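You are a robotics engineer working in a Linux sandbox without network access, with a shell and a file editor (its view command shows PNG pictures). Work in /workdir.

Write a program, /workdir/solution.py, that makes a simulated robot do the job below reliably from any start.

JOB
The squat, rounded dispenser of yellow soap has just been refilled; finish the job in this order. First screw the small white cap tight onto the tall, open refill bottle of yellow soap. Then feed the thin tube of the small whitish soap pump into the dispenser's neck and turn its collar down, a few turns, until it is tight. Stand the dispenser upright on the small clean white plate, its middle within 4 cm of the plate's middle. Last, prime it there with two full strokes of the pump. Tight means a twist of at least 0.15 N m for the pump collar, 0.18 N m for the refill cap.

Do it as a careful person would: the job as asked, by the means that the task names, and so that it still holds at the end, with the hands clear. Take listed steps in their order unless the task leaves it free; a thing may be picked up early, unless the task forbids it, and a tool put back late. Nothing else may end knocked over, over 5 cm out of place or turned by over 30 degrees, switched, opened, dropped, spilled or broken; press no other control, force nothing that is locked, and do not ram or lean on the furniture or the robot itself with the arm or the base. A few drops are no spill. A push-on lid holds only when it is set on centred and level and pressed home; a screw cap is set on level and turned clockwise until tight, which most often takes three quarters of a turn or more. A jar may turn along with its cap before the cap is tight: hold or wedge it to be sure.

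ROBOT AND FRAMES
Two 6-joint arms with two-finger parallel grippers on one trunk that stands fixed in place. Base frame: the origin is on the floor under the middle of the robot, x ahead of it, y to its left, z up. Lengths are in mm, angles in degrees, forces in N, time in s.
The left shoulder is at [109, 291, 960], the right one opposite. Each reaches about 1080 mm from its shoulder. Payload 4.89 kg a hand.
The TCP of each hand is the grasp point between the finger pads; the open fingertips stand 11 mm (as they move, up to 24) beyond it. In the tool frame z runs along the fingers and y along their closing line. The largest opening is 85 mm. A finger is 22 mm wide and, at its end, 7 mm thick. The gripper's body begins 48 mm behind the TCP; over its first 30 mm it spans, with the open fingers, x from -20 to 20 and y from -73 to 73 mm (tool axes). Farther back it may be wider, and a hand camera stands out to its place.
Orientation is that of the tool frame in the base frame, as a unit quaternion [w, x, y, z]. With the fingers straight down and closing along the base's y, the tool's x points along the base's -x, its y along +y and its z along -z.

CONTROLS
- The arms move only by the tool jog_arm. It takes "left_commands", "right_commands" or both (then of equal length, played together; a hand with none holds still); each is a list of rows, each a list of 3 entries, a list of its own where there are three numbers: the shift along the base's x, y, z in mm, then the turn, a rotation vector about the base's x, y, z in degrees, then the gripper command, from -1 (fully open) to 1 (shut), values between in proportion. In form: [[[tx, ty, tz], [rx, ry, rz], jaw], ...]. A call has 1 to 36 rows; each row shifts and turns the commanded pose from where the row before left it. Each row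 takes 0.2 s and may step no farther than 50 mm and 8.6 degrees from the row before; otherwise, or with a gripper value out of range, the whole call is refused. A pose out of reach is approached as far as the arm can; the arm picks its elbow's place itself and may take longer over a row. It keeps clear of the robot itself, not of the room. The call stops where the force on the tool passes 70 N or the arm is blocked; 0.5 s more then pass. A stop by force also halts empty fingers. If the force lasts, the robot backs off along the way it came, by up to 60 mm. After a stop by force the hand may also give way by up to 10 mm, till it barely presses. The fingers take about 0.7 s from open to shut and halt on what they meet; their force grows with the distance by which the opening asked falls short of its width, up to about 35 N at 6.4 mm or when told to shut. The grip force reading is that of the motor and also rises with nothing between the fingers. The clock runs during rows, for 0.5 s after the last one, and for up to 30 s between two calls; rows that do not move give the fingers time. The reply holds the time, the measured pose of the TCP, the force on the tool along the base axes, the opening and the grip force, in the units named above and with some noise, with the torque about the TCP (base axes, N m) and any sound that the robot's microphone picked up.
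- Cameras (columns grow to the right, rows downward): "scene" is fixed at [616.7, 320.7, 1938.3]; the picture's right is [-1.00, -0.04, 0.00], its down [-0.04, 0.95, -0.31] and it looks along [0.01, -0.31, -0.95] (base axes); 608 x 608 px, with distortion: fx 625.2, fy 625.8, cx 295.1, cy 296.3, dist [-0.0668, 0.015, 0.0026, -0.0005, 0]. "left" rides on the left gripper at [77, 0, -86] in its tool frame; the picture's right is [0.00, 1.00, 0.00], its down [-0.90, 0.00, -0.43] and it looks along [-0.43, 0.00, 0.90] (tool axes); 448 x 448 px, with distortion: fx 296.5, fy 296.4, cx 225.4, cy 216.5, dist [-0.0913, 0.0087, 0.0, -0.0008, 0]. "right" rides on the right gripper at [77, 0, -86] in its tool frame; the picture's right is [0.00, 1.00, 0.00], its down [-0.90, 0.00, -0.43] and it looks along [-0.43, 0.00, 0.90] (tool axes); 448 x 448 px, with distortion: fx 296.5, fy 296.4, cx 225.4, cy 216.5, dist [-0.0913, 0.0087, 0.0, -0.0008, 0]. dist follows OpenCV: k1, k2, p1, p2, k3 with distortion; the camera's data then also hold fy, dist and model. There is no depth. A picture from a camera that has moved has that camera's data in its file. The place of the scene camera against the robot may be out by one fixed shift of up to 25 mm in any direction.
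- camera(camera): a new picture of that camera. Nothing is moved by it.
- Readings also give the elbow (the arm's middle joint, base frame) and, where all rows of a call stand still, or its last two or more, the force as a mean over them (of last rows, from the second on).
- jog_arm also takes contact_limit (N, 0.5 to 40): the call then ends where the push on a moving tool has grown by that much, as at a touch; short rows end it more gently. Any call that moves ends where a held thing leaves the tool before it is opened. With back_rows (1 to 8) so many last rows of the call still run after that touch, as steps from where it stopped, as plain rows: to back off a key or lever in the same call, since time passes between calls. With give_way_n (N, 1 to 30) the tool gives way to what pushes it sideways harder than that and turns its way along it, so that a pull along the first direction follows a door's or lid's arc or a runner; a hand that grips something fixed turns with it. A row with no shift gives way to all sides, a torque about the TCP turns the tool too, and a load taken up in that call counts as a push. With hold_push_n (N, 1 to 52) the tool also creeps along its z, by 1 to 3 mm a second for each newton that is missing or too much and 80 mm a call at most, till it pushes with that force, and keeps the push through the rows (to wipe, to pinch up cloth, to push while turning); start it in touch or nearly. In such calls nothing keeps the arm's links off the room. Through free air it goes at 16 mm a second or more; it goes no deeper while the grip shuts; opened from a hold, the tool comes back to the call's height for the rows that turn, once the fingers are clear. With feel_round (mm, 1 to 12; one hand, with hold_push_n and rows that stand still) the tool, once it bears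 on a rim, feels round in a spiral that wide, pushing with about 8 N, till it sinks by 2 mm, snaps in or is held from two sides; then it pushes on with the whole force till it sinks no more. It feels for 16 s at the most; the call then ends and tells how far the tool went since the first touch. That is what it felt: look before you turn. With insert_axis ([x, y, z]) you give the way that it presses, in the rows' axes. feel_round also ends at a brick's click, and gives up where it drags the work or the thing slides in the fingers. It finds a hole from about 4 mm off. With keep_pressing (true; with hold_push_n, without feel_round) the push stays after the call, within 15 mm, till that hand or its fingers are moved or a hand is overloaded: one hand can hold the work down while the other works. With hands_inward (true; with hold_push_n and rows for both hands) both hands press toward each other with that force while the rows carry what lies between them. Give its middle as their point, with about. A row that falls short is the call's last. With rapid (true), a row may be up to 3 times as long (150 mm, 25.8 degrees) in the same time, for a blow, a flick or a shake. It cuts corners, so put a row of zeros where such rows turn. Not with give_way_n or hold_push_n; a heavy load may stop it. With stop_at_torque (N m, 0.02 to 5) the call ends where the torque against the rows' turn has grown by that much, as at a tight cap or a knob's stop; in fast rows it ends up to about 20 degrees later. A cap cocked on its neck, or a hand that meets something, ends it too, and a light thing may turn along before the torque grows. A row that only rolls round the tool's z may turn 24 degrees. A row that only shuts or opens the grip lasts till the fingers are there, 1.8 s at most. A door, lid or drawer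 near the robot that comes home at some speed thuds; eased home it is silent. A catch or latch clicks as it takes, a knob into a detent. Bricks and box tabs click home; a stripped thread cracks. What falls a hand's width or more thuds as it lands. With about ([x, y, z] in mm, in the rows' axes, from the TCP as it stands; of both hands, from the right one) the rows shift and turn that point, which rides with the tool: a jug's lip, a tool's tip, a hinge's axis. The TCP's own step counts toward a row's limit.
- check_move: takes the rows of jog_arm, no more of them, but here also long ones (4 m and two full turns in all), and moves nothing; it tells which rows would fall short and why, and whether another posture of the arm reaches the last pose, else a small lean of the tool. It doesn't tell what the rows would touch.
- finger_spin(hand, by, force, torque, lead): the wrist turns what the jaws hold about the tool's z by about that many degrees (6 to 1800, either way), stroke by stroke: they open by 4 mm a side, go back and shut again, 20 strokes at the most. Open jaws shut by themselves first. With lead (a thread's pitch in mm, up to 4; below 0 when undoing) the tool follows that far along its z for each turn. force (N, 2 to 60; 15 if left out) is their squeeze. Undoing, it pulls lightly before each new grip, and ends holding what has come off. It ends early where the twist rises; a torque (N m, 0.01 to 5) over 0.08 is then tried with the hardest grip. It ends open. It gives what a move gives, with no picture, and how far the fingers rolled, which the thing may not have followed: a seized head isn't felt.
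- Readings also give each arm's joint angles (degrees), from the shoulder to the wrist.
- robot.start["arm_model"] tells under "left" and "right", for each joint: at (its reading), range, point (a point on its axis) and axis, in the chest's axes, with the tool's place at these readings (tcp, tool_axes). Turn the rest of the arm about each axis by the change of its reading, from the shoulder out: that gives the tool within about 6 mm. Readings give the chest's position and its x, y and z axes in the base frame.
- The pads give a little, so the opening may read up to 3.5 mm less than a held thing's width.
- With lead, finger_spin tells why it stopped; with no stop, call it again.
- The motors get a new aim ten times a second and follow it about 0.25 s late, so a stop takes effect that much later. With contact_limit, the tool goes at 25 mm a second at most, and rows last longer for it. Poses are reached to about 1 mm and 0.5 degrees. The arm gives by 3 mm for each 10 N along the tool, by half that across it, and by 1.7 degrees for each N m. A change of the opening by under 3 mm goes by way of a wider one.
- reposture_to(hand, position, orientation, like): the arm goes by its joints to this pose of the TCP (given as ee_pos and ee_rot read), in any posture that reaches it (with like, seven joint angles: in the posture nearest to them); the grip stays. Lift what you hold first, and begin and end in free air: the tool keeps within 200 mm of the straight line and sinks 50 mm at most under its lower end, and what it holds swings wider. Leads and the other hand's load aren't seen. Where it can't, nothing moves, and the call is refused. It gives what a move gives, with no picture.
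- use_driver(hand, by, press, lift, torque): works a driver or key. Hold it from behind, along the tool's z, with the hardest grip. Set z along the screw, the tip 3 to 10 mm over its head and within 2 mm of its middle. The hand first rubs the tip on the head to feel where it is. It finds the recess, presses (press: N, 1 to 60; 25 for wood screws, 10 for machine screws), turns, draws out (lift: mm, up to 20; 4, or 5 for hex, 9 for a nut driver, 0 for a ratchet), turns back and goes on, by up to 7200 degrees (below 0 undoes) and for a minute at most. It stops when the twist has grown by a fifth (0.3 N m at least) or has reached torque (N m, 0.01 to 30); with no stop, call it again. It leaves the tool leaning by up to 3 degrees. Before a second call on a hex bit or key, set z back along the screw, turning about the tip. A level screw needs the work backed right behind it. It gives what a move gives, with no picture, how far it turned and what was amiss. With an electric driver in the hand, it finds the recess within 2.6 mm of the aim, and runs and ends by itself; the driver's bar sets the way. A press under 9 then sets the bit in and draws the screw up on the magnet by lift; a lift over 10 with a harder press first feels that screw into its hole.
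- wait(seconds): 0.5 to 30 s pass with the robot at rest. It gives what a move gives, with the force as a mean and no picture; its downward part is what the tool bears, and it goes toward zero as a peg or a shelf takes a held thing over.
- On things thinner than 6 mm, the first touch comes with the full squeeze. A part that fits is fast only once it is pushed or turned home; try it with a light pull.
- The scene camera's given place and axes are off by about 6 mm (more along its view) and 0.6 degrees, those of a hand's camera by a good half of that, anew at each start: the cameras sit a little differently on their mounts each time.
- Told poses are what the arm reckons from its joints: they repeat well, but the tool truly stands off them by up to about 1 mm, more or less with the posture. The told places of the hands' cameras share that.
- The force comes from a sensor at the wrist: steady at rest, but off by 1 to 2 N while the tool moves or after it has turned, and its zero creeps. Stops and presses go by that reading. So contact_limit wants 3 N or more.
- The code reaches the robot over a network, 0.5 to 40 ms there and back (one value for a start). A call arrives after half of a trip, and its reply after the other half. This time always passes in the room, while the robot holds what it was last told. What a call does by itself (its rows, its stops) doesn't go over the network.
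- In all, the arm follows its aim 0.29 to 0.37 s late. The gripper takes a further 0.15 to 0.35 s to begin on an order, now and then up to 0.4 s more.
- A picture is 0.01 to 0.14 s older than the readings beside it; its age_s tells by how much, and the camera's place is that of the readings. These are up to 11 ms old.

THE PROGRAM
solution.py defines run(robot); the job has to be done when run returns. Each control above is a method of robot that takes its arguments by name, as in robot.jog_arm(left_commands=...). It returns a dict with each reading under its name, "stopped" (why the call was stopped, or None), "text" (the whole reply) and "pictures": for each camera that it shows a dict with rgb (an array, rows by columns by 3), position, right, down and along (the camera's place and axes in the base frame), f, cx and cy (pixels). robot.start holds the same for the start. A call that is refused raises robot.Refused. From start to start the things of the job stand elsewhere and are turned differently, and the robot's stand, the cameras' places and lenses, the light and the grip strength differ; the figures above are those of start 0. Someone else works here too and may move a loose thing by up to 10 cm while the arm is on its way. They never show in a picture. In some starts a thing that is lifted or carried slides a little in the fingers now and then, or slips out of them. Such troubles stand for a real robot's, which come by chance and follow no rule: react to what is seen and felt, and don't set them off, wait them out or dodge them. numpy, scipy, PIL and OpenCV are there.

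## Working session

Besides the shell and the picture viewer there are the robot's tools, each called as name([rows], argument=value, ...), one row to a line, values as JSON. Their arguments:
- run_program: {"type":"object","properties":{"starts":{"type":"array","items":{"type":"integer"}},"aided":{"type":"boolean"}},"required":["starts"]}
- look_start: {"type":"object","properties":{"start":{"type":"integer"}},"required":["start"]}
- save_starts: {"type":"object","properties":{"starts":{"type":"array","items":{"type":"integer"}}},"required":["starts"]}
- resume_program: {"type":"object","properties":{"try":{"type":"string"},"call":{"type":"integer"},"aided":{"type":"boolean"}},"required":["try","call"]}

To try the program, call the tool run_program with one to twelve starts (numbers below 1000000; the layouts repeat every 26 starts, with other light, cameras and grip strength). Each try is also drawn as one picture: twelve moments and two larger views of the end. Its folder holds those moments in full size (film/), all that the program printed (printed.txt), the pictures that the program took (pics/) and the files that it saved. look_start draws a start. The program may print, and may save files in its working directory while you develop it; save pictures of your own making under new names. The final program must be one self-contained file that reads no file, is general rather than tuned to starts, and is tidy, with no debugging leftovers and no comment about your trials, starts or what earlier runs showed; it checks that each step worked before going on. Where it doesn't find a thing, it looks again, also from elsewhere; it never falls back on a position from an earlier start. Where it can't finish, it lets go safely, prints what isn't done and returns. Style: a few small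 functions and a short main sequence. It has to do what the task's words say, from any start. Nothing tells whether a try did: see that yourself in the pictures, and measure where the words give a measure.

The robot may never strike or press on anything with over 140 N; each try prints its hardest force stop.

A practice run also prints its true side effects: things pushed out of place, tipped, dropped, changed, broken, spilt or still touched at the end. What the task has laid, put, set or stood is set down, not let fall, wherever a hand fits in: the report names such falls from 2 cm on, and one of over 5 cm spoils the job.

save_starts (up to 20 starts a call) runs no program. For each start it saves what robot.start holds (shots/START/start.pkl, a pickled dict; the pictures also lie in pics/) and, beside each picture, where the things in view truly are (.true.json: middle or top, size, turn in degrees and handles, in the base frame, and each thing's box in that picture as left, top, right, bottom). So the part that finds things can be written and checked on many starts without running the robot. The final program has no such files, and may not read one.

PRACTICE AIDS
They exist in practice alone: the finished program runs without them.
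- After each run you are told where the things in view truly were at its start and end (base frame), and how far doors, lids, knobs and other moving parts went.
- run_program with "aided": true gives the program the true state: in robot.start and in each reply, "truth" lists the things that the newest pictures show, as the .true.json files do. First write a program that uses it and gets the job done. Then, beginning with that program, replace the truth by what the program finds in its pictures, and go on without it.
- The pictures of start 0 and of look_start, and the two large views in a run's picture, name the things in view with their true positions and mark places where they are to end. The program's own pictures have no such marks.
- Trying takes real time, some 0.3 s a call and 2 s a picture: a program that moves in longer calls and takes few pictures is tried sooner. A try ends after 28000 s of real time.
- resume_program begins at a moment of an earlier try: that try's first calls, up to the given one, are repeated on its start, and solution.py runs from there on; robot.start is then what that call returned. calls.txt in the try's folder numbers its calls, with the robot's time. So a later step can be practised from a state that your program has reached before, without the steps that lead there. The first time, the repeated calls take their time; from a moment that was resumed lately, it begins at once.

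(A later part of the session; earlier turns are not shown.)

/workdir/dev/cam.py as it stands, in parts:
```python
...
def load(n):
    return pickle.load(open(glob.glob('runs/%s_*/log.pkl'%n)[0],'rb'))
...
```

```bash
cd /workdir; cat src/b_vision.py; cat dev/t4.py; cat dev/kin.py; cat dev/base.py; cat dev/cam.py; cat dev/mont.py
```

```text
# ---------------------------------------------------------------- vision

class View:
    """A picture with its camera's pose; `fix` corrects the told pose, `cover` hides a part of it."""

    def __init__(self, picture, fix=np.eye(4), cover=()):
        self.picture, self.cover = picture, cover
        told = shift(picture["position"])
        told[:3, :3] = np.column_stack([picture[axis] for axis in ("right", "down", "along")])
        self.pose = told @ fix
        self.lens = np.array([[picture["f"], 0, picture["cx"]],
                              [0, picture.get("fy", picture["f"]), picture["cy"]], Z])
        self.distortion = np.array(picture.get("dist", np.zeros(5)), float)

    def pixels(self, points):
        local = (points - at(self.pose)) @ self.pose[:3, :3]
        x, y = np.clip(local[..., :2] / np.maximum(local[..., 2:], 1), -1.3, 1.3).T
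        k1, k2, p1, p2, k3 = self.distortion
        square = x * x + y * y
        gain = 1 + square * (k1 + square * (k2 + square * k3)) + 2 * (p1 * y + p2 * x)
        bent = np.array([x * gain + p2 * square, y * gain + p1 * square]).T
        return bent * self.lens.diagonal()[:2] + self.lens[:2, 2]

    def on_level(self, pixels, height):
        flat = cv2.undistortPoints(np.array(pixels, float).reshape(-1, 1, 2), self.lens, self.distortion)
        rays = np.insert(flat[:, 0], 2, 1, axis=1) @ self.pose[:3, :3].T
        return at(self.pose) + rays * (height - self.pose[2, 3]) / np.minimum(rays[:, 2:], -1e-3)

    @cached_property
    def layers(self):
        """How white, yellow and blue each pixel is, and whether the sight there is clear."""
        rgb = cv2.GaussianBlur(np.array(self.picture["rgb"], np.float32), (0, 0), 0.7) + 1
        grey = rgb.mean(axis=2)
        plain = (grey > np.percentile(grey, 30)) & (grey <= np.percentile(grey, 90))
        red, green, blue = np.moveaxis(rgb / np.median(rgb[plain] / grey[plain, None], axis=0), 2, 0)
        clear = np.ones_like(grey)
        for sphere in self.cover:
            rim = self.pixels(rods(sphere[3], sphere[:3], sphere[:3])[0])
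            cv2.fillConvexPoly(clear, cv2.convexHull(rim.astype(np.int32)), 0)
        yellow = (np.minimum(red, green) - blue) / (np.maximum(red, green) + 40)
        return {"white": np.minimum(green, blue) / 255, "yellow": np.clip(yellow * 3, 0, 0.8),
                "blue": np.clip((blue - red) / (blue + 40) * 1.5, 0, 0.8), "grey": grey, "clear": clear}

    def read(self, layer, pixels):
        pixels = pixels.astype(np.float32)
        return cv2.remap(self.layers[layer], pixels[..., 0], pixels[..., 1], cv2.INTER_LINEAR)


def outline(view, shape, pose):
    """Points of a shape that lie on its outline in the picture, and the outward normals there."""
    hulls, points, normals, owners = [], [], [], []
    for owner, part in enumerate(shape.parts):
        flat = view.pixels(apply(pose, part)).astype(np.float32)
        loop = cv2.convexHull(flat, returnPoints=False)[:, 0]
        hulls.append(flat[loop])
        loop = np.append(loop, loop[0])
        sides = np.diff(flat[loop], axis=0) + 1e-6
        way = np.append(0, np.cumsum(norm(sides, axis=1)))
        stops = np.arange(0, way[-1], max(2, way[-1] / 150))
        side = np.searchsorted(way, stops, "right").clip(1, len(sides)) - 1
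        points += list(np.transpose([np.interp(stops, way, column) for column in part[loop].T]))
        normals += list(sides[side, ::-1] * (1, -1) / norm(sides[side], axis=1, keepdims=True))
        owners += [owner] * len(stops)
    points, normals = np.array(points), np.array(normals)
    outer = [all(cv2.pointPolygonTest(hull, pixel, True) < -1.5 for index, hull in enumerate(hulls) if index != owner)
             for pixel, owner in zip(view.pixels(apply(pose, points)), owners)]
    return points[outer], normals[outer]


def edges(view, shape, pose, reach):
    """For the outline points in clear sight: point, normal, best edge within reach and its strength."""
    points, normals = outline(view, shape, pose)
    if not len(points):
        return points, normals, normals, np.zeros(0)
    pixels = view.pixels(apply(pose, points))
    steps = np.arange(-reach - 1, reach + 1.1, 0.5)
    lines = pixels[:, None] + normals[:, None] * steps[:, None]
    values, clear = view.read(shape.colour, lines), view.read("clear", lines) > 0.99
    drops = np.maximum(values[:, :-4] - values[:, 4:], 0) * clear[:, :-4] * clear[:, 4:]
    steps = steps[2:-2]
    best = np.argmax(drops / (values[:, 4:] + 0.15) * (1 - 0.5 * (steps / reach) ** 2), axis=1)
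    weights = drops ** 2 * (abs(steps - steps[best, None]) <= 1.5) + 1e-12
    offsets = weights @ steps / weights.sum(axis=1)
    seen = clear[:, clear.shape[1] // 2]
    found = pixels + normals * offsets[:, None]
    return points[seen], normals[seen], found[seen], drops[np.arange(len(best)), best][seen]


def fit(view, shape, pose, freedom):
    """Pull a pose onto the picture's edges. Gives it with the share of its outline that lies on one.

    Each row of `freedom` is a likely shift and turn, in the base axes.
    """
    def moved(amounts):
        change = amounts @ freedom
        return shift(change[:3]) @ turn_about(at(pose), change[3:]) @ pose

    def misses(amounts):
        return ((view.pixels(apply(moved(amounts), points)) - found) * normals).sum(axis=1)

    amounts = np.zeros(len(freedom))
    for reach in (12, 8, 5, 3, 3):
        points, normals, found, strength = edges(view, shape, moved(amounts), reach)
        if len(points) < 12:
            return pose, 0.0
        weights = np.minimum(strength / 0.08, 1)
        amounts = least_squares(lambda trial: np.append(misses(trial) * weights, trial), amounts,
                                loss="cauchy", f_scale=reach / 4, max_nfev=12).x
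    return moved(amounts), np.mean((abs(misses(amounts)) < 1.3) & (strength > 0.04))


def guesses(view, shape):
    """Resting poses whose outline is about that of a patch of the shape's colour, the likeliest first."""
    compass = rings((0, 1))[::2, :2].T
    points = np.vstack(shape.parts)[::3]
    ranked = []
    for level, rest in product((0.24, 0.3, 0.38, 0.48, 0.6, 0.75), shape.rests):
        patches = (view.layers[shape.colour] * view.layers["clear"] > level).astype(np.uint8)
        middle = apply(rest, (points.min(axis=0) + points.max(axis=0)) / 2)
        yaws = [0] if shape.round and abs(rest[2, 2]) > 0.9 else range(0, 360, 10)
        for patch in cv2.findContours(patches, cv2.RETR_LIST, cv2.CHAIN_APPROX_NONE)[0]:
            if len(patch) < 25:
                continue
            extent = (patch[:, 0] @ compass).max(axis=0)
            spot = view.on_level(compass @ extent / 10, COUNTER + middle[2])[0]
            size = np.ptp(points, axis=0).max() * view.lens[0, 0] / norm(spot - at(view.pose))
            if not (440 < spot[0] < 1100 and abs(spot[1]) < 700 and 0.4 < np.ptp(patch, axis=0).max() / size < 1.8):
                continue
            for yaw in yaws:
                pose = shift(spot) @ turn(yaw * Z) @ shift(-middle) @ rest
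                own = (view.pixels(apply(pose, points)) @ compass).max(axis=0)
                miss = abs(extent - own - compass @ (extent - own) @ compass / 10).mean() / size
                if miss < 0.13:
                    ranked.append((miss, shift(spot - view.on_level(compass @ own / 10, spot[2])[0]) @ pose))
    return [pose for _, pose in sorted(ranked, key=lambda entry: entry[0])]


def on_counter(shape, pose):
    """The freedom of a thing that rests on the counter."""
    upright = shape.round and abs(pose[2, 2]) > 0.9
    return np.diag([20.0, 20, 0, 0, 0, 20])[[0, 1] if upright else [0, 1, 5]]


def find(view, name):
    """The pose of a thing that rests on the counter and how well it fits; None if it isn't seen."""
    shape, tried = SHAPES[name], []
    for pose in guesses(view, shape):
        if len(tried) < 6 and not any(norm(at(pose) - at(other)) < 8 and norm(turn_between(pose, other)) < 35
                                      for other in tried):
            tried.append(pose)
    fits = [fit(view, shape, pose, on_counter(shape, pose)) for pose in tried]
    return max([entry for entry in fits if entry[1] > 0.3], key=lambda entry: entry[1], default=(None, 0))


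def texture_matches(views, centre):
    """Pixel pairs that show the same spot of the counter, for each pair of views."""
    half, slack = 16, 24
    steps = np.arange(-300.0, 300)
    ground = np.dstack([*np.meshgrid(centre[0] + steps, centre[1] + steps), np.full((600, 600), COUNTER)])
    grains, usable = [], []
    for view in views:
        pixels = view.pixels(ground)
        shade = np.log(view.read("grey", pixels) + 10)
        grain = cv2.GaussianBlur(shade, (0, 0), 1) - cv2.GaussianBlur(shade, (0, 0), 5)
        bare = (view.read("clear", pixels) > 0.99) & (abs(grain) < 0.3)
        grains.append(grain)
        usable.append(cv2.erode(bare.astype(np.uint8), np.ones((2 * half + 5,) * 2)))
    for one, two in combinations(range(len(views)), 2):
        pairs = []
        for row, column in product(range(half + slack, 600 - half - slack, 24), repeat=2):
            if usable[one][row, column] and usable[two][row, column]:
                patch, area = (cv2.getRectSubPix(grains[index], (2 * size + 1,) * 2, (column, row))
                               for index, size in ((one, half), (two, half + slack)))
                scores = cv2.matchTemplate(area, patch, cv2.TM_CCOEFF_NORMED)
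                _, top, _, (u, v) = cv2.minMaxLoc(scores)
                if top > 0.65 and 0 < u < 2 * slack and 0 < v < 2 * slack:
                    before, after = scores[[v, v - 1], [u - 1, u]], scores[[v, v + 1], [u + 1, u]]
                    offset = np.array([u, v]) - slack + (before - after) / (before + after - 2 * top - 1e-9) / 2
                    pairs.append([ground[row, column], ground[row, column] + np.append(offset, 0)])
        if pairs:
            pairs = np.array(pairs)
            yield one, two, views[one].pixels(pairs[:, 0]), views[two].pixels(pairs[:, 1])


def mount_fix(views, centre):
    """The correction of a hand camera's told pose that makes its views of the counter agree."""
    def fix(amounts):
        return shift(4 * amounts[:3]) @ turn(0.3 * amounts[3:])

    def misses(amounts):
        fixed = [View(view.picture, fix(amounts)) for view in views]
        return np.concatenate([(fixed[two].pixels(fixed[one].on_level(first, COUNTER)) - second).ravel()
                               for one, two, first, second in matches] + [amounts / 2])

    matches = list(texture_matches(views, centre))
    if sum(len(match[2]) for match in matches) < 40:
        raise Trouble("a hand camera sees too little of the counter")
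    rough = least_squares(misses, np.zeros(6), loss="soft_l1").x
    return fix(least_squares(misses, rough, loss="cauchy", f_scale=0.7).x)


import sys; sys.path.insert(0,'dev')
import cam, time, pickle
from vis import *
L=cam.load('003')
def tool(e):
    h=e['cam'];q=e['state'][h+'_ee_rot'];T=shift(e['state'][h+'_ee_pos']);T[:3,:3]=Rotation.from_quat([*q[1:],q[0]]).as_matrix();return T
def cover(e):
    return placed(tool(e),np.array([[0,s*y,z,r] for s in(-1,1) for y,z,r in((49,2,15),(49,-19,16),(55,-39,24),(15,-72,30))],float))
V={}
for h,c,sel in (('left',[708,256],slice(0,8)),('right',[708,100],slice(2,7))):
    E=[e for e in L if e['cam']==h]
    for mode in (0,1):
        if mode:
            for e in E: e['pic']['position']=apply(tool(e),np.array([77,0,-86.]))
        vs=[View(e['pic'],cover=cover(e)) for e in E[sel]]
        t=time.time(); F=mount_fix(vs,c); vv=[View(v.picture,F) for v in vs]
        r=np.concatenate([(vv[j].pixels(vv[i].on_level(a,900))-b).ravel() for i,j,a,b in texture_matches(vs,c)])
        print(h,mode,at(F),turn_between(np.eye(4),F),len(r),np.median(abs(r)),time.time()-t)
    V[h]=[View(e['pic'],F,cover(e)) for e in E]
pickle.dump(V,open('dev/V0.pkl','wb'))
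for h in V:
    for i,v in enumerate(V[h]):
        for n in SHAPES:
            t=time.time();p,q=find(v,n)
            if p is not None: print(h,i,n,at(p),'%.1f q %.2f t %.2f'%(bearing(p[:3,0 if n!='pump' else 2]),q,time.time()-t))
UP=np.array([0,0,1.])
def ik(h,p,R):
    M=np.array([1,1 if h=='left' else -1,1.])
    tz,tx=R[:,2]*M,R[:,0]*M
    c=np.asarray(p,float)*M-242*tz-[60,420,960]
    psi=np.arctan2(c[1],c[0])+np.arcsin(min(1,134/np.hypot(c[0],c[1])))
    u=np.array([np.cos(psi),np.sin(psi),0]); n=np.cross(UP,u)
    l=unit(np.cross(tz,n)); a,b=(c-100*l)@u,(c-100*l)[2]
    k=(a*a+b*b-425**2-392**2)/(2*425*392)
    j4=np.arccos(np.clip(k,-1,1)); j2=np.arctan2(a,b)-np.arctan2(392*np.sin(j4),425+392*np.cos(j4))
    phi=np.arctan2(-l[2],l@u)
    return np.degrees([-psi,j2,j4,j2+j4-phi,np.arccos(-tz@n),np.arctan2(np.cross(l,tx)@tz,-l@tx)]).round(1)
import numpy as np, cv2, pickle
from scipy.spatial.transform import Rotation as Rot

def unit(v):
    v=np.asarray(v,float); return v/np.linalg.norm(v)
def frame(z,x):
    z=unit(z); x=np.asarray(x,float); x=unit(x-z*(x@z)); return np.column_stack([x,np.cross(z,x),z])
def heading(a):
    return np.array([np.cos(np.radians(a)),np.sin(np.radians(a)),0.])
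def down(yaw):
    return frame([0,0,-1],-heading(yaw))
def side(yaw,pitch,up=1):
    p=np.radians(pitch)
    return frame(heading(yaw)*np.cos(p)+np.array([0,0,-np.sin(p)]),np.array([0,0,up]))
class Bot:
    def __init__(s,robot):
        s.r=robot; s.last=robot.start; s.n=0; s.log=[]
        s.jaw={h:(-1 if s.last[h+'_width']>83 else 1) for h in ('left','right')}
    def pose(s,h):
        q=s.last[h+'_ee_rot']; return np.array(s.last[h+'_ee_pos'],float),Rot.from_quat([*q[1:],q[0]]).as_matrix()
    def call(s,name,**k):
        r=getattr(s.r,name)(**k)
        if 'left_ee_pos' in r or 'right_ee_pos' in r: s.last={**s.last,**r}
        if r.get('stopped'): print('STOPPED',r['stopped'][:75])
        return r
    def jog(s,h,rows,**k):
        return s.call('jog_arm',**{h+'_commands':[[list(map(float,a)),list(map(float,b)),float(c)] for a,b,c in rows]},**k)
    def move(s,h,p=None,R=None,step=40,turn=8,**k):
        p0,R0=s.pose(h)
        d=np.zeros(3) if p is None else np.asarray(p,float)-p0
        w=np.zeros(3) if R is None else Rot.from_matrix(R@R0.T).as_rotvec(degrees=True)
        n=max(1,int(np.ceil(max(np.linalg.norm(d)/step,np.linalg.norm(w)/turn))))
        rows=[(d/n,w/n,s.jaw[h])]*n
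        for i in range(0,n,36):
            r=s.jog(h,rows[i:i+36],**k)
            if r['stopped']: break
        return r
    def grip(s,h,width):
        s.jaw[h]=float(np.clip(1-2*width/85,-1,1))
        return s.jog(h,[([0,0,0],[0,0,0],s.jaw[h])])
    def pic(s,c,tag=''):
        r=s.call('camera',camera=c); p=r['pictures'][c]
        s.log.append(dict(tag=tag,cam=c,pic=p,state={k:v for k,v in s.last.items() if k not in('pictures','text')},truth=r.get('truth')))
        pickle.dump(s.log,open('log.pkl','wb'))
        return p
    def show(s,h,tag=''):
        L=s.last
        print(tag,h,'t',L['t'],L[h+'_ee_pos'],L[h+'_ee_rot'],'F',L[h+'_ft_force'],'M',L[h+'_moment'],'w',L[h+'_width'],L[h+'_finger_force'],'q',L[h+'_joint angles'])
    def sh(s,h,tag=''):
        L=s.last
        print(tag,h[0],L['t'],L[h+'_ee_pos'],'F',L[h+'_ft_force'],'M',L[h+'_moment'],'w',L[h+'_width'],L[h+'_finger_force'],'j7',L[h+'_joint angles'][-1])
def extra(r):
    print([l for l in r['text'].split('\n') if not l.startswith(('left_','right_','chest','t:'))])
def T(b,cam='scene',keys=('cap','bottle','pump','disp')):
    b.pic(cam)
    for t in b.log[-1]['truth']:
        if any(k in t['name'] for k in keys): print('   ',*[v for k,v in t.items() if k not in('size','moves','shut_open')])
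import numpy as np, cv2, pickle, glob, itertools
from scipy.spatial.transform import Rotation as Rot
from scipy.optimize import least_squares
np.set_printoptions(precision=2,suppress=True,linewidth=200)
class View:
    def __init__(s,p,fix=np.zeros(6)):
        s.p=p; s.rgb=np.asarray(p['rgb'])
        R=Rot.from_matrix(np.column_stack([p['right'],p['down'],p['along']])).as_matrix()
        s.o=np.array(p['position'],float)+R@fix[:3]; s.R=R@Rot.from_rotvec(fix[3:6],degrees=True).as_matrix()
        s.K=np.array([[p['f'],0,p['cx']],[0,p.get('fy',p['f']),p['cy']],[0,0,1.]]); s.d=np.array(p['dist'],float)
    def proj(s,X):
        c=(np.asarray(X,float)-s.o)@s.R; x=c[...,0]/c[...,2]; y=c[...,1]/c[...,2]; r=x*x+y*y
        k1,k2,p1,p2,k3=s.d; g=1+r*(k1+r*(k2+r*k3))
        u=x*g+2*p1*x*y+p2*(r+2*x*x); v=y*g+p1*(r+2*y*y)+2*p2*x*y
        out=np.stack([u*s.K[0,0]+s.K[0,2],v*s.K[1,1]+s.K[1,2]],-1)
        out[(c[...,2]<1)|(r>2)]=-1000
        return out
    def rays(s,uv):
        n=cv2.undistortPointsIter(np.asarray(uv,float).reshape(-1,1,2),s.K,s.d,None,None,(3,30,1e-9)).reshape(-1,2)
        return np.c_[n,np.ones(len(n))]@s.R.T
    def onz(s,uv,z):
        d=s.rays(uv); return s.o+d*((z-s.o[2])/d[:,2])[:,None]
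    def sample(s,X,interp=cv2.INTER_CUBIC):
        m=s.proj(X).astype(np.float32); return cv2.remap(s.rgb,m[...,0],m[...,1],interp)
def load(n):
    return pickle.load(open(glob.glob('runs/%s_*/log.pkl'%n)[0],'rb'))
def plane(v,o,a,b,ra,rb,res,grid=10):
    A=np.arange(*ra,res); B=np.arange(*rb,res)[::-1]
    X=np.array(o,float)+A[None,:,None]*np.array(a,float)+B[:,None,None]*np.array(b,float)
    im=v.sample(X)[:,:,::-1].copy(); ov=im.copy()
    for t in range(int(np.ceil(ra[0]/grid))*grid,int(ra[1]),grid):
        u=int(round((t-ra[0])/res)); cv2.line(ov,(u,0),(u,len(B)),(0,255,0),1)
    for t in range(int(np.ceil(rb[0]/grid))*grid,int(rb[1]),grid):
        u=len(B)-1-int(round((t-rb[0])/res)); cv2.line(ov,(0,u),(len(A),u),(0,255,0),1)
    im=cv2.addWeighted(im,.8,ov,.2,0)
    for t in range(int(np.ceil(ra[0]/grid))*grid,int(ra[1]),grid): cv2.putText(im,str(t),(int((t-ra[0])/res)-8,12),0,.4,(0,255,255),1)
    for t in range(int(np.ceil(rb[0]/grid))*grid,int(rb[1]),grid): cv2.putText(im,str(t),(0,len(B)+3-int((t-rb[0])/res)),0,.4,(0,255,255),1)
    return im
def matches(pics,c,z=900,half=260,res=1.0,fix=np.zeros(6)):
    g=np.arange(-half,half,res); X=np.stack([*np.meshgrid(c[0]+g,c[1]+g),np.full((len(g),)*2,z)],-1)
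    maps=[]
    for p in pics:
        v=View(p,fix); uv=v.proj(X); im=cv2.cvtColor(v.sample(X),cv2.COLOR_RGB2GRAY).astype(np.float32)
        ok=(uv[...,0]>3)&(uv[...,0]<444)&(uv[...,1]>3)&((uv[...,1]<240)|((abs(uv[...,0]-224)<90)&(uv[...,1]<370)))
        im=np.log(im+10); im=cv2.GaussianBlur(im,(0,0),1.2)-cv2.GaussianBlur(im,(0,0),5)
        maps.append((v,im,cv2.erode(ok.astype(np.uint8),np.ones((41,41)))))
    out=[];h=16;S=12
    for i,j in itertools.combinations(range(len(pics)),2):
        a,b=maps[i],maps[j];A=[];B=[]
        for r in range(h+S,len(g)-h-S,24):
            for q in range(h+S,len(g)-h-S,24):
                if not(a[2][r,q] and b[2][r,q]): continue
                m=cv2.matchTemplate(b[1][r-h-S:r+h+S+1,q-h-S:q+h+S+1],a[1][r-h:r+h+1,q-h:q+h+1],cv2.TM_CCOEFF_NORMED)
                _,s,_,(x,y)=cv2.minMaxLoc(m)
                if s<.6 or not(0<x<2*S and 0<y<2*S): continue
                dx=.5*(m[y,x-1]-m[y,x+1])/(m[y,x-1]-2*s+m[y,x+1]); dy=.5*(m[y-1,x]-m[y+1,x])/(m[y-1,x]-2*s+m[y+1,x])
                A.append(X[r,q]);B.append(X[r,q]+res*np.array([x+dx-S,y+dy-S,0]))
        if len(A)>3: out.append((i,j,a[0].proj(A),b[0].proj(B)))
    return out
def calib(pics,c,zs=20):
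    M=matches(pics,c)
    def f(x):
        V=[View(p,x) for p in pics]
        return np.concatenate([(V[i].onz(a,900+x[6])-V[j].onz(b,900+x[6]))[:,:2].ravel() for i,j,a,b in M]+[x/np.array([3,3,3,.3,.3,.3,zs])])
    r=least_squares(f,np.zeros(7),loss='cauchy',f_scale=.5)
    print([(i,j,len(a)) for i,j,a,b in M]); print('before',np.median(abs(f(np.zeros(7)))),'after',np.median(abs(r.fun)),r.x)
    return r.x
import sys,glob,cv2,numpy as np,os
def mont(files,out,cols=4,scale=1.0):
    ims=[]
    for f in files:
        im=cv2.imread(f); im=cv2.resize(im,(int(448*scale),)*2,interpolation=cv2.INTER_CUBIC)
        cv2.putText(im,os.path.basename(f)[:-4],(4,14),0,.5,(0,255,0),1); ims.append(im)
    while len(ims)%cols: ims.append(ims[0]*0)
    cv2.imwrite(out,np.vstack([np.hstack(ims[i:i+cols]) for i in range(0,len(ims),cols)]))
if __name__=='__main__':
    d=glob.glob('runs/%s_*'%sys.argv[1])[0]; fs=sorted(glob.glob(d+'/pics/*.png'))
    sel=eval('[fs[i] for i in np.r_[%s] if i<len(fs)]'%sys.argv[2])
    mont(sel,'v/a.png',int(sys.argv[3]) if len(sys.argv)>3 else 4,float(sys.argv[4]) if len(sys.argv)>4 else 1)
```

```bash
cd /workdir; for i in 2 3 4 5 6 7 8; do echo "--- e$i"; cat dev/e$i.py; done; cat shots/0/*.true.json shots/0/pics/*scene*.true.json 2>/dev/null | head -c 4000; ls shots/0 shots/0/pics
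```

```text
--- e2
def T(b,cam='scene'):
    b.pic(cam)
    for t in b.log[-1]['truth']:
        if any(k in t['name'] for k in('cap','bottle','pump','disp')): print('   ',t)
def run(robot):
    b=Bot(robot)
    b.move('right',[560,-150,1150],down(0))
    b.move('left',[560,130,1270],side(-90,12)); b.show('left')
    b.pic('left','hand'); b.call('wait',seconds=1); b.show('left'); b.pic('left','hand')
    b.move('right',None,down(90)); b.show('right'); b.call('wait',seconds=1); b.show('right'); b.pic('left','hand')
    b.call('wait',seconds=10); b.show('right')
    for w in (66,48,30,0):
        b.grip('right',w); b.show('right',w); b.pic('left','hand')
    b.grip('right',55)
    b.move('right',None,down(170))
    for i in range(10):
        b.jog('right',[([0,0,0],[0,0,-15],b.jaw['right'])]*2); b.show('right','roll'); b.call('wait',seconds=1); b.show('right','  wait')
    for i in range(5):
        b.jog('right',[([0,0,0],[0,0,15],b.jaw['right'])]*4); b.call('wait',seconds=1); b.show('right','  wait')
    r=b.jog('right',[([0,0,0],[0,0,-10],b.jaw['right'])]*17,stop_at_torque=.1); print(r['text'])
    b.move('left',[500,200,1250],down(0))
    b.move('right',[730,-300,1000],down(0)); b.move('right',[730,-300,926],down(0),step=15)
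    r=b.grip('right',0); b.show('right','cap')
    b.move('right',[730,-300,1150],down(0),step=25); b.show('right','cap'); T(b,'right')
    R=side(-15,25,-1); p=np.array([709,-61,1000.])-4*heading(-15)
    b.move('left',p-100*R[:,2],R); b.show('left'); print(ik('left',*b.pose('left')),ik('right',*b.pose('right')))
    b.pic('left')
    b.move('left',p,R,step=15); b.grip('left',0); b.show('left'); T(b,'left')
    b.move('right',[709,-61,1150],down(90)); T(b,'right')
    b.move('right',[709,-61,1120],down(180)); T(b,'right'); b.show('right')
    r=b.move('right',[709,-61,1090],down(180),step=1.5,contact_limit=4); print(r['text']); T(b,'right')
    b.call('wait',seconds=1); b.show('right'); b.show('left')
    for i in range(10):
        r=b.jog('right',[([0,0,0],[0,0,-6],1)]*5,hold_push_n=4,stop_at_torque=.25); b.call('wait',seconds=.5); b.show('right'); b.show('left','     ')
        if r['stopped']: break
    print(r['text']); T(b,'right')
--- e3
def run(robot):
    b=Bot(robot); Z=[0,0,0]
    for k in range(2):
        b.grip('right',60); b.sh('right','open'); T(b,'right',['cap','bottle'])
        b.jog('right',[(Z,[0,0,20],b.jaw['right'])]*15); b.sh('right','back')
        b.grip('right',0); b.sh('right','shut')
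        r=b.jog('right',[([0,0,-3*8.3/360],[0,0,-8.3],1)]*36,stop_at_torque=.15); extra(r); b.sh('right'); T(b,'right',['cap','bottle'])
        if r['stopped']: break
    for i in range(16):
        r=b.jog('right',[(Z,[0,0,-2],1)]*2+[(Z,Z,1)]*3); b.sh('right'); b.sh('left','      '); extra(r)
        if i%4==3: T(b,'right',['cap','bottle'])
    b.grip('right',60); b.sh('right','open'); T(b,'right',['cap','bottle'])
--- e4
def run(robot):
    b=Bot(robot); Z=[0,0,0]; b.jaw['right']=1-120/85
    K=['pump','disp']
    b.move('right',[709,-61,1160]); b.move('right',[500,-200,1200],down(0))
    b.grip('left',85); p,R=b.pose('left'); b.move('left',p-80*R[:,2]); b.move('left',p-80*R[:,2]+[0,0,120])
    R=side(1,60,-1); c=np.array([734,306.6,914.5]); p=c-14.4*R[:,2]
    b.move('left',p+[0,0,200],R); b.grip('left',50); b.move('left',p+[0,0,50],R); T(b,'left',K); b.move('left',p,R,step=8); b.sh('left')
    b.grip('left',0); b.sh('left'); T(b,'left',K)
    b.move('left',p+[0,0,30],step=8); b.move('left',p+[0,0,270]); T(b,'left',K)
    R2=side(-90,30,1); top=np.array([716,92,1031.])
    b.move('left',top+[0,100,150]-14.4*R2[:,2],R2); b.show('left'); T(b,'left',K)
    b.move('right',[560,-20,1130],side(35,40,1)); b.show('right')
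    b.move('left',top+[0,0,125]-14.4*R2[:,2],R2); b.show('left'); T(b,'left',K); T(b,'right',K)
    r=b.move('left',top+[0,0,40]-14.4*R2[:,2],R2,step=5,contact_limit=4); b.sh('left'); T(b,'left',K); T(b,'right',K)
    r=b.move('left',top+[0,0,-5]-14.4*R2[:,2],R2,step=1.5,contact_limit=4); b.sh('left'); T(b,'left',K); T(b,'right',K)
    b.grip('left',50);  T(b,'right',K)
    p,R=b.pose('left'); b.move('left',p+[0,70,0],step=10); T(b,'left',K); T(b,'right',K)
--- e5
def run(robot):
    b=Bot(robot); Z=[0,0,0]; b.jaw['right']=1-120/85
    K=['pump','disp']
    r=b.jog('left',[(Z,Z,1)]*3,hold_push_n=5,feel_round=4,insert_axis=[0,0,-1]); extra(r); b.sh('left'); T(b,'right',K)
    b.jog('left',[([0,0,5],Z,1)]*4); b.sh('left');  T(b,'right',K)
    for dy in (-.7,-1.4,-2.1,-2.8,-3.5,-4.2):
        b.move('left',[716,104.4+dy,1048]); b.move('left',[716,104.4+dy,1048]); b.sh('left')
        b.move('left',[716,104.4+dy,1025],step=1.5,contact_limit=4); b.sh('left',dy); T(b,'right',K)
        b.jog('left',[([0,0,5],Z,1)]*3)
    dy=-2
    b.move('left',[716,104.4+dy,1048]); b.move('left',[716,104.4+dy,1048]); b.sh('left')
    b.move('left',[716,104.4+dy,1025],step=1.5,contact_limit=4); b.sh('left',dy); T(b,'right',K)
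    b.grip('left',50);  T(b,'right',K)
    p,R=b.pose('left'); b.move('left',p+[0,70,0],step=10); T(b,'left',K); T(b,'right',K)
--- e6
def run(robot):
    b=Bot(robot); Z=[0,0,0]; b.jaw['right']=1-120/85; b.jaw['left']=-1
    K=['pump','disp']
    R=side(-38,30,-1); p=np.array([716,92,980.])-8*heading(-38)
    b.move('left',[650,200,1150],down(-38)); b.move('left',p-90*R[:,2],R); T(b,'left',K); b.move('right',[500,-200,1200],down(90))
    b.move('left',p,R,step=10); b.grip('left',0); b.sh('left'); T(b,'left',K)
    b.grip('right',85); b.move('right',[660,80,1150],down(180)); b.move('right',[716,92,1095],down(180),step=10); T(b,'right',K)
    b.move('right',[716,92,1055],down(180),step=8); b.move('right',[716,92,1055],down(180),step=8); b.show('right');  T(b,'right',K)
    b.grip('right',0); b.sh('right'); T(b,'right',K)
    for k in range(6):
        for i in range(2):
            r=b.jog('right',[(Z,[0,0,-7.5],1)]*12,hold_push_n=4,stop_at_torque=.3); b.sh('right'); b.sh('left','     ')
            if r['stopped']: break
        T(b,'right',K)
        if r['stopped']: break
        b.grip('right',85); b.jog('right',[(Z,[0,0,20],-1)]*9); b.sh('right','back'); b.move('right',[716,92,1052-1.5*k],down(180)); b.grip('right',0); b.sh('right','shut')
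    for i in range(5):
        r=b.jog('right',[(Z,[0,0,-1.5],1)]*2+[(Z,Z,1)]*3); b.sh('right'); b.sh('left','      '); extra(r)
    b.grip('right',85); b.sh('right'); b.sh('left','      '); T(b,'right',K)
--- e7
def run(robot):
    b=Bot(robot); Z=[0,0,0]; b.jaw['right']=-1; b.jaw['left']=1
    K=['soap pump','disp']
    b.move('right',[700,80,1110],step=10); b.move('right',[500,-200,1200],down(60))
    b.call('wait',seconds=1); b.sh('left')
    p,R=b.pose('left'); b.move('left',p+[0,0,28],step=5); b.call('wait',seconds=1); b.sh('left','up'); T(b,'scene',K)
    b.move('left',p+[211,-52,28],step=20); T(b,'scene',K)
    b.move('left',p+[211,-52,0],step=2,contact_limit=5); b.sh('left'); T(b,'scene',K)
    b.grip('left',85); p,R=b.pose('left'); b.move('left',p-90*R[:,2],step=10); T(b,'left',K)
    R=side(-25,45,-1); top=np.array([926,40,1068.]); tip=R@[11,0,24]
    b.move('left',top-tip-80*R[:,2]+[0,0,20],R); T(b,'left',K); b.grip('left',0)
    b.move('left',top-tip+[0,0,15],R,step=10); T(b,'left',K); b.call('wait',seconds=1); b.sh('left')
    b.move('left',top-tip+[0,0,-5],R,step=1.5,contact_limit=3); b.sh('left')
    for i in range(14):
        r=b.jog('left',[([0,0,-1.5],Z,1)]+[(Z,Z,1)]*3); b.sh('left'); print('     ',[t.get('now') for t in r['truth'] if t['name']=='soap pump'], [l for l in r['text'].split('\n') if 'sound' in l or 'hear' in l])
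        if r['left_ft_force'][2]>45: break
    T(b,'scene',K)
    b.jog('left',[([0,0,4],Z,1)]*9); T(b,'scene',K); b.call('wait',seconds=1); T(b,'scene',K)
--- e8
def run(robot):
    b=Bot(robot); Z=[0,0,0]; b.jaw['right']=-1; b.jaw['left']=1
    b.jog('left',[([0,0,-4],Z,1)]*9+[(Z,Z,1)]*3); b.sh('left')
    for i in range(3):
        r=b.jog('left',[([0,0,-1.5],Z,1)]+[(Z,Z,1)]*3); b.sh('left'); print('     ',[t.get('now') for t in r['truth'] if t['name']=='soap pump']); extra(r)
    b.jog('left',[([0,0,5],Z,1)]*12)
    p,R=b.pose('left'); b.move('left',p-60*R[:,2]); T(b,'left',[])
{"time_s": 0.0, "things": [{"name": "soap refill bottle", "centre": [658.0, 108.0, 993.0], "size": [67.0, 66.0, 186.0], "yaw": -138.0, "tilt": 0, "foot_top_z": [900.0, 1086.0], "box": [250, 315, 297, 376]}, {"name": "soap dispenser", "centre": [708.0, 256.0, 965.0], "size": [91.0, 48.0, 131.0], "yaw": 139.0, "tilt": 0, "foot_top_z": [900.0, 1031.0], "box": [209, 417, 261, 468]}, {"name": "side plate", "top": [940.0, 80.0, 906.0], "size": [117.0, 117.0], "yaw": -90.0}, {"name": "soap pump", "centre": [703.0, 351.0, 912.0], "handles": [[697.0, 356.0, 914.0]], "moves": "slides", "axis": [1.0, 0.02, 0.0], "now": -0.0, "shut_open": [0.0, 11.0], "box": [229, 488, 244, 522]}, {"name": "pump collar", "centre": [785.0, 358.0, 914.0], "size": [29.0, 29.0, 128.0], "yaw": -89.0, "tilt": 90, "foot_top_z": [894.0, 934.0], "box": [143, 504, 230, 524]}]}shots/0:
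pics
start.pkl

shots/0/pics:
000_left.json
000_left.png
000_left.true.json
000_right.json
000_right.png
000_right.true.json
000_scene.json
000_scene.png
000_scene.true.json
```

View /workdir/start0/pics/000_scene.png

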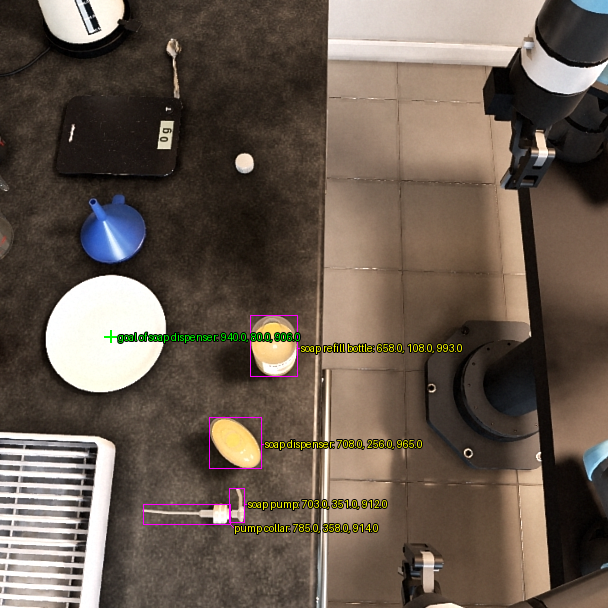

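```bash
cd /workdir; cat > dev/m40.py <<'E'
import pickle,cv2,numpy as np,sys,json
ims=[]
for n in range(int(sys.argv[1]),int(sys.argv[2])):
    s=pickle.load(open(f'shots/{n}/start.pkl','rb'))
    im=np.array(s['pictures']['scene']['rgb'])[:,:,::-1].copy()
    im=cv2.resize(im,(380,380),interpolation=cv2.INTER_AREA); cv2.putText(im,str(n),(4,16),0,.6,(0,255,0),2); ims.append(im)
while len(ims)%5: ims.append(ims[0]*0)
cv2.imwrite('v/a.png',np.vstack([np.hstack(ims[i:i+5]) for i in range(0,len(ims),5)]))
E
python3 dev/m40.py 0 20
python3 - <<'E'
import json,pickle
for n in range(26):
    t={x['name']:x for x in json.load(open(f'/workdir/shots/{n}/pics/000_scene.true.json'))['things']}
    s=pickle.load(open(f'/workdir/shots/{n}/start.pkl','rb'))
    if n==0: print(t)
    g=lambda k:[int(v) for v in (t[k].get('centre') or t[k].get('top'))[:2]] if k in t else None
    print(n,'B',g('soap refill bottle'),'D',g('soap dispenser'),t['soap dispenser']['yaw'],'P',g('side plate'),'pump',g('soap pump'),[ (k,g(k)) for k in t if 'cap' in k],s['left_ee_pos'],s['right_ee_pos'],s['chest position'],s['pictures']['scene']['position'])
E
```

```text
{'soap refill bottle': {'name': 'soap refill bottle', 'centre': [658.0, 108.0, 993.0], 'size': [67.0, 66.0, 186.0], 'yaw': -138.0, 'tilt': 0, 'foot_top_z': [900.0, 1086.0], 'box': [250, 315, 297, 376]}, 'soap dispenser': {'name': 'soap dispenser', 'centre': [708.0, 256.0, 965.0], 'size': [91.0, 48.0, 131.0], 'yaw': 139.0, 'tilt': 0, 'foot_top_z': [900.0, 1031.0], 'box': [209, 417, 261, 468]}, 'side plate': {'name': 'side plate', 'top': [940.0, 80.0, 906.0], 'size': [117.0, 117.0], 'yaw': -90.0}, 'soap pump': {'name': 'soap pump', 'centre': [703.0, 351.0, 912.0], 'handles': [[697.0, 356.0, 914.0]], 'moves': 'slides', 'axis': [1.0, 0.02, 0.0], 'now':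 -0.0, 'shut_open': [0.0, 11.0], 'box': [229, 488, 244, 522]}, 'pump collar': {'name': 'pump collar', 'centre': [785.0, 358.0, 914.0], 'size': [29.0, 29.0, 128.0], 'yaw': -89.0, 'tilt': 90, 'foot_top_z': [894.0, 934.0], 'box': [143, 504, 230, 524]}}
0 B [658, 108] D [708, 256] 139.0 P [940, 80] pump [703, 351] [] [502.4, 444.7, 1245.2] [382.2, -65.6, 1285.3] [0.0, -0.2, 959.9] [ 616.7  320.7 1938.3]
1 B [709, -61] D [716, 92] -39.0 P [927, 40] pump [703, 301] [] [345.0, 177.4, 1307.7] [367.2, -124.3, 1285.0] [0.3, -0.1, 960.1] [ 790.   168.9 1928.4]
2 B [687, -54] D [602, 101] -178.0 P [890, 80] pump [653, 351] [('refill cap', [680, -250])] [486.7, 279.6, 1221.4] [455.2, -134.1, 1226.5] [0.0, 0.1, 960.3] [ 466.9    7.7 2293.9]
3 B [619, -219] D [498, 33] -91.0 P [840, 30] pump [603, 301] [('refill cap', [630, -300])] [347.5, 172.7, 1290.0] [421.9, -215.5, 1248.2] [-0.1, 0.1, 960.2] [ 592.4 -192.5 1932.3]
4 B [594, -354] D [715, 126] 29.0 P [890, 30] pump [653, 301] [('refill cap', [680, -300])] [362.1, 138.6, 1314.8] [530.7, -180.5, 1196.9] [0.2, -0.1, 959.9] [ 608.2    6.7 2001. ]
5 B [656, -174] D [707, -23] -17.0 P [890, 80] pump [653, 351] [] [346.2, 174.9, 1304.8] [366.1, -128.7, 1266.3] [-0.0, -0.1, 960.0] [ 670.6 -251.3 1912. ]
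6 B [695, -40] D [674, 270] 167.0 P [862, 113] pump [653, 351] [] [372.3, 294.3, 1304.6] [374.0, -103.8, 1284.3] [0.0, 0.1, 960.0] [ 747.    43.  2302.1]
7 B [663, -65] D [725, 177] 167.0 P [890, 30] pump [653, 301] [('refill cap', [680, -300])] [460.6, 320.5, 1220.0] [440.7, -173.9, 1252.2] [0.2, 0.1, 960.0] [ 627.9  198.3 1926.5]
8 B [563, 65] D [632, -95] 107.0 P [840, 30] pump [603, 301] [] [437.7, 182.3, 1255.0] [367.1, -124.8, 1313.6] [0.0, 0.0, 960.2] [ 676.    44.7 2310.7]
9 B [623, -108] D [621, 295] -92.0 P [905, 109] pump [703, 351] [('refill cap', [730, -250])] [481.0, 288.9, 1231.6] [464.3, -96.4, 1197.1] [-0.1, -0.1, 960.1] [ 484.1  235.1 1882.4]
10 B [740, -12] D [754, 269] 71.0 P [940, 80] pump [703, 351] [] [330.8, 203.1, 1313.7] [378.2, -88.4, 1290.4] [-0.0, 0.1, 960.3] [ 775.6  176.9 1943.9]
11 B [636, -105] D [657, 69] 142.0 P [890, 80] pump [653, 351] [('refill cap', [680, -250])] [468.6, 307.2, 1267.2] [455.0, -132.2, 1222.4] [0.1, -0.1, 959.9] [ 797.7  230.6 1923.2]
12 B [615, -222] D [516, 122] 62.0 P [762, 58] pump [603, 301] [] [337.1, 192.5, 1301.9] [371.7, -110.4, 1242.5] [0.2, -0.2, 960.2] [ 531.4  213.3 1902.7]
13 B [518, -292] D [522, 153] 101.0 P [804, 26] pump [603, 251] [('refill cap', [630, -350])] [369.2, 119.9, 1261.0] [496.4, -261.0, 1238.9] [0.1, -0.1, 960.1] [ 543.9  176.3 1929. ]
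14 B [708, -349] D [653, 220] 68.0 P [880, 114] pump [653, 351] [] [350.6, 165.8, 1325.8] [372.9, -108.0, 1250.6] [0.0, 0.0, 960.1] [ 699.5  297.8 1943.3]
15 B [695, -98] D [659, 15] 60.0 P [890, 30] pump [653, 301] [('refill cap', [680, -300])] [507.3, 239.5, 1221.5] [444.4, -164.3, 1248.7] [0.1, 0.1, 959.9] [ 766.7 -116.7 1949.1]
16 B [630, -146] D [563, 186] -46.0 P [795, 78] pump [603, 351] [] [322.0, 216.7, 1316.8] [369.1, -118.6, 1310.1] [0.1, 0.1, 959.9] [ 649.3   68.7 1936.2]
17 B [582, -189] D [605, 100] -123.0 P [802, 60] pump [603, 301] [] [363.2, 135.4, 1257.9] [368.7, -120.3, 1289.1] [-0.0, 0.0, 960.0] [ 601.4 -166.9 1938.6]
18 B [591, -193] D [572, -40] 114.0 P [797, 74] pump [653, 301] [] [453.5, 137.7, 1196.8] [353.8, -157.7, 1322.3] [-0.1, 0.1, 960.0] [ 568.5 -129.8 1924.4]
19 B [515, -156] D [535, 0] -177.0 P [848, 121] pump [603, 351] [] [357.4, 150.7, 1326.1] [357.2, -150.8, 1322.5] [0.0, -0.1, 959.9] [ 565.9 -154.3 1938.9]
20 B [740, -105] D [638, 140] 81.0 P [858, 83] pump [703, 301] [('refill cap', [730, -300])] [420.7, 219.8, 1272.8] [454.9, -132.6, 1197.0] [-0.1, -0.1, 960.0] [ 764.6   95.  1916. ]
21 B [553, -239] D [575, 91] -43.0 P [790, 48] pump [603, 301] [] [353.9, 159.0, 1311.2] [368.5, -121.2, 1282.0] [0.0, 0.1, 960.2] [ 656.5  -55.7 2301.3]
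22 B [738, -147] D [572, 203] 174.0 P [886, 42] pump [653, 301] [] [341.3, 184.4, 1321.6] [378.4, -85.6, 1257.1] [-0.1, -0.1, 960.1] [ 754.2 -188.3 1927.8]
23 B [761, -233] D [736, -88] -75.0 P [890, -20] pump [653, 251] [] [364.4, 132.6, 1307.4] [394.7, -262.6, 1278.6] [-0.1, 0.1, 960.0] [ 693.  -177.4 1964.1]
24 B [636, -135] D [614, 206] 146.0 P [877, 63] pump [653, 301] [] [473.7, 299.3, 1255.4] [367.9, -123.9, 1283.0] [0.2, -0.1, 959.9] [ 595.8  -91.  1953.3]
25 B [685, -11] D [566, 255] -1.0 P [893, 56] pump [653, 301] [] [333.4, 198.2, 1309.9] [373.0, -110.2, 1292.6] [-0.0, 0.0, 960.0] [ 668.2  114.6 2302.5]
```

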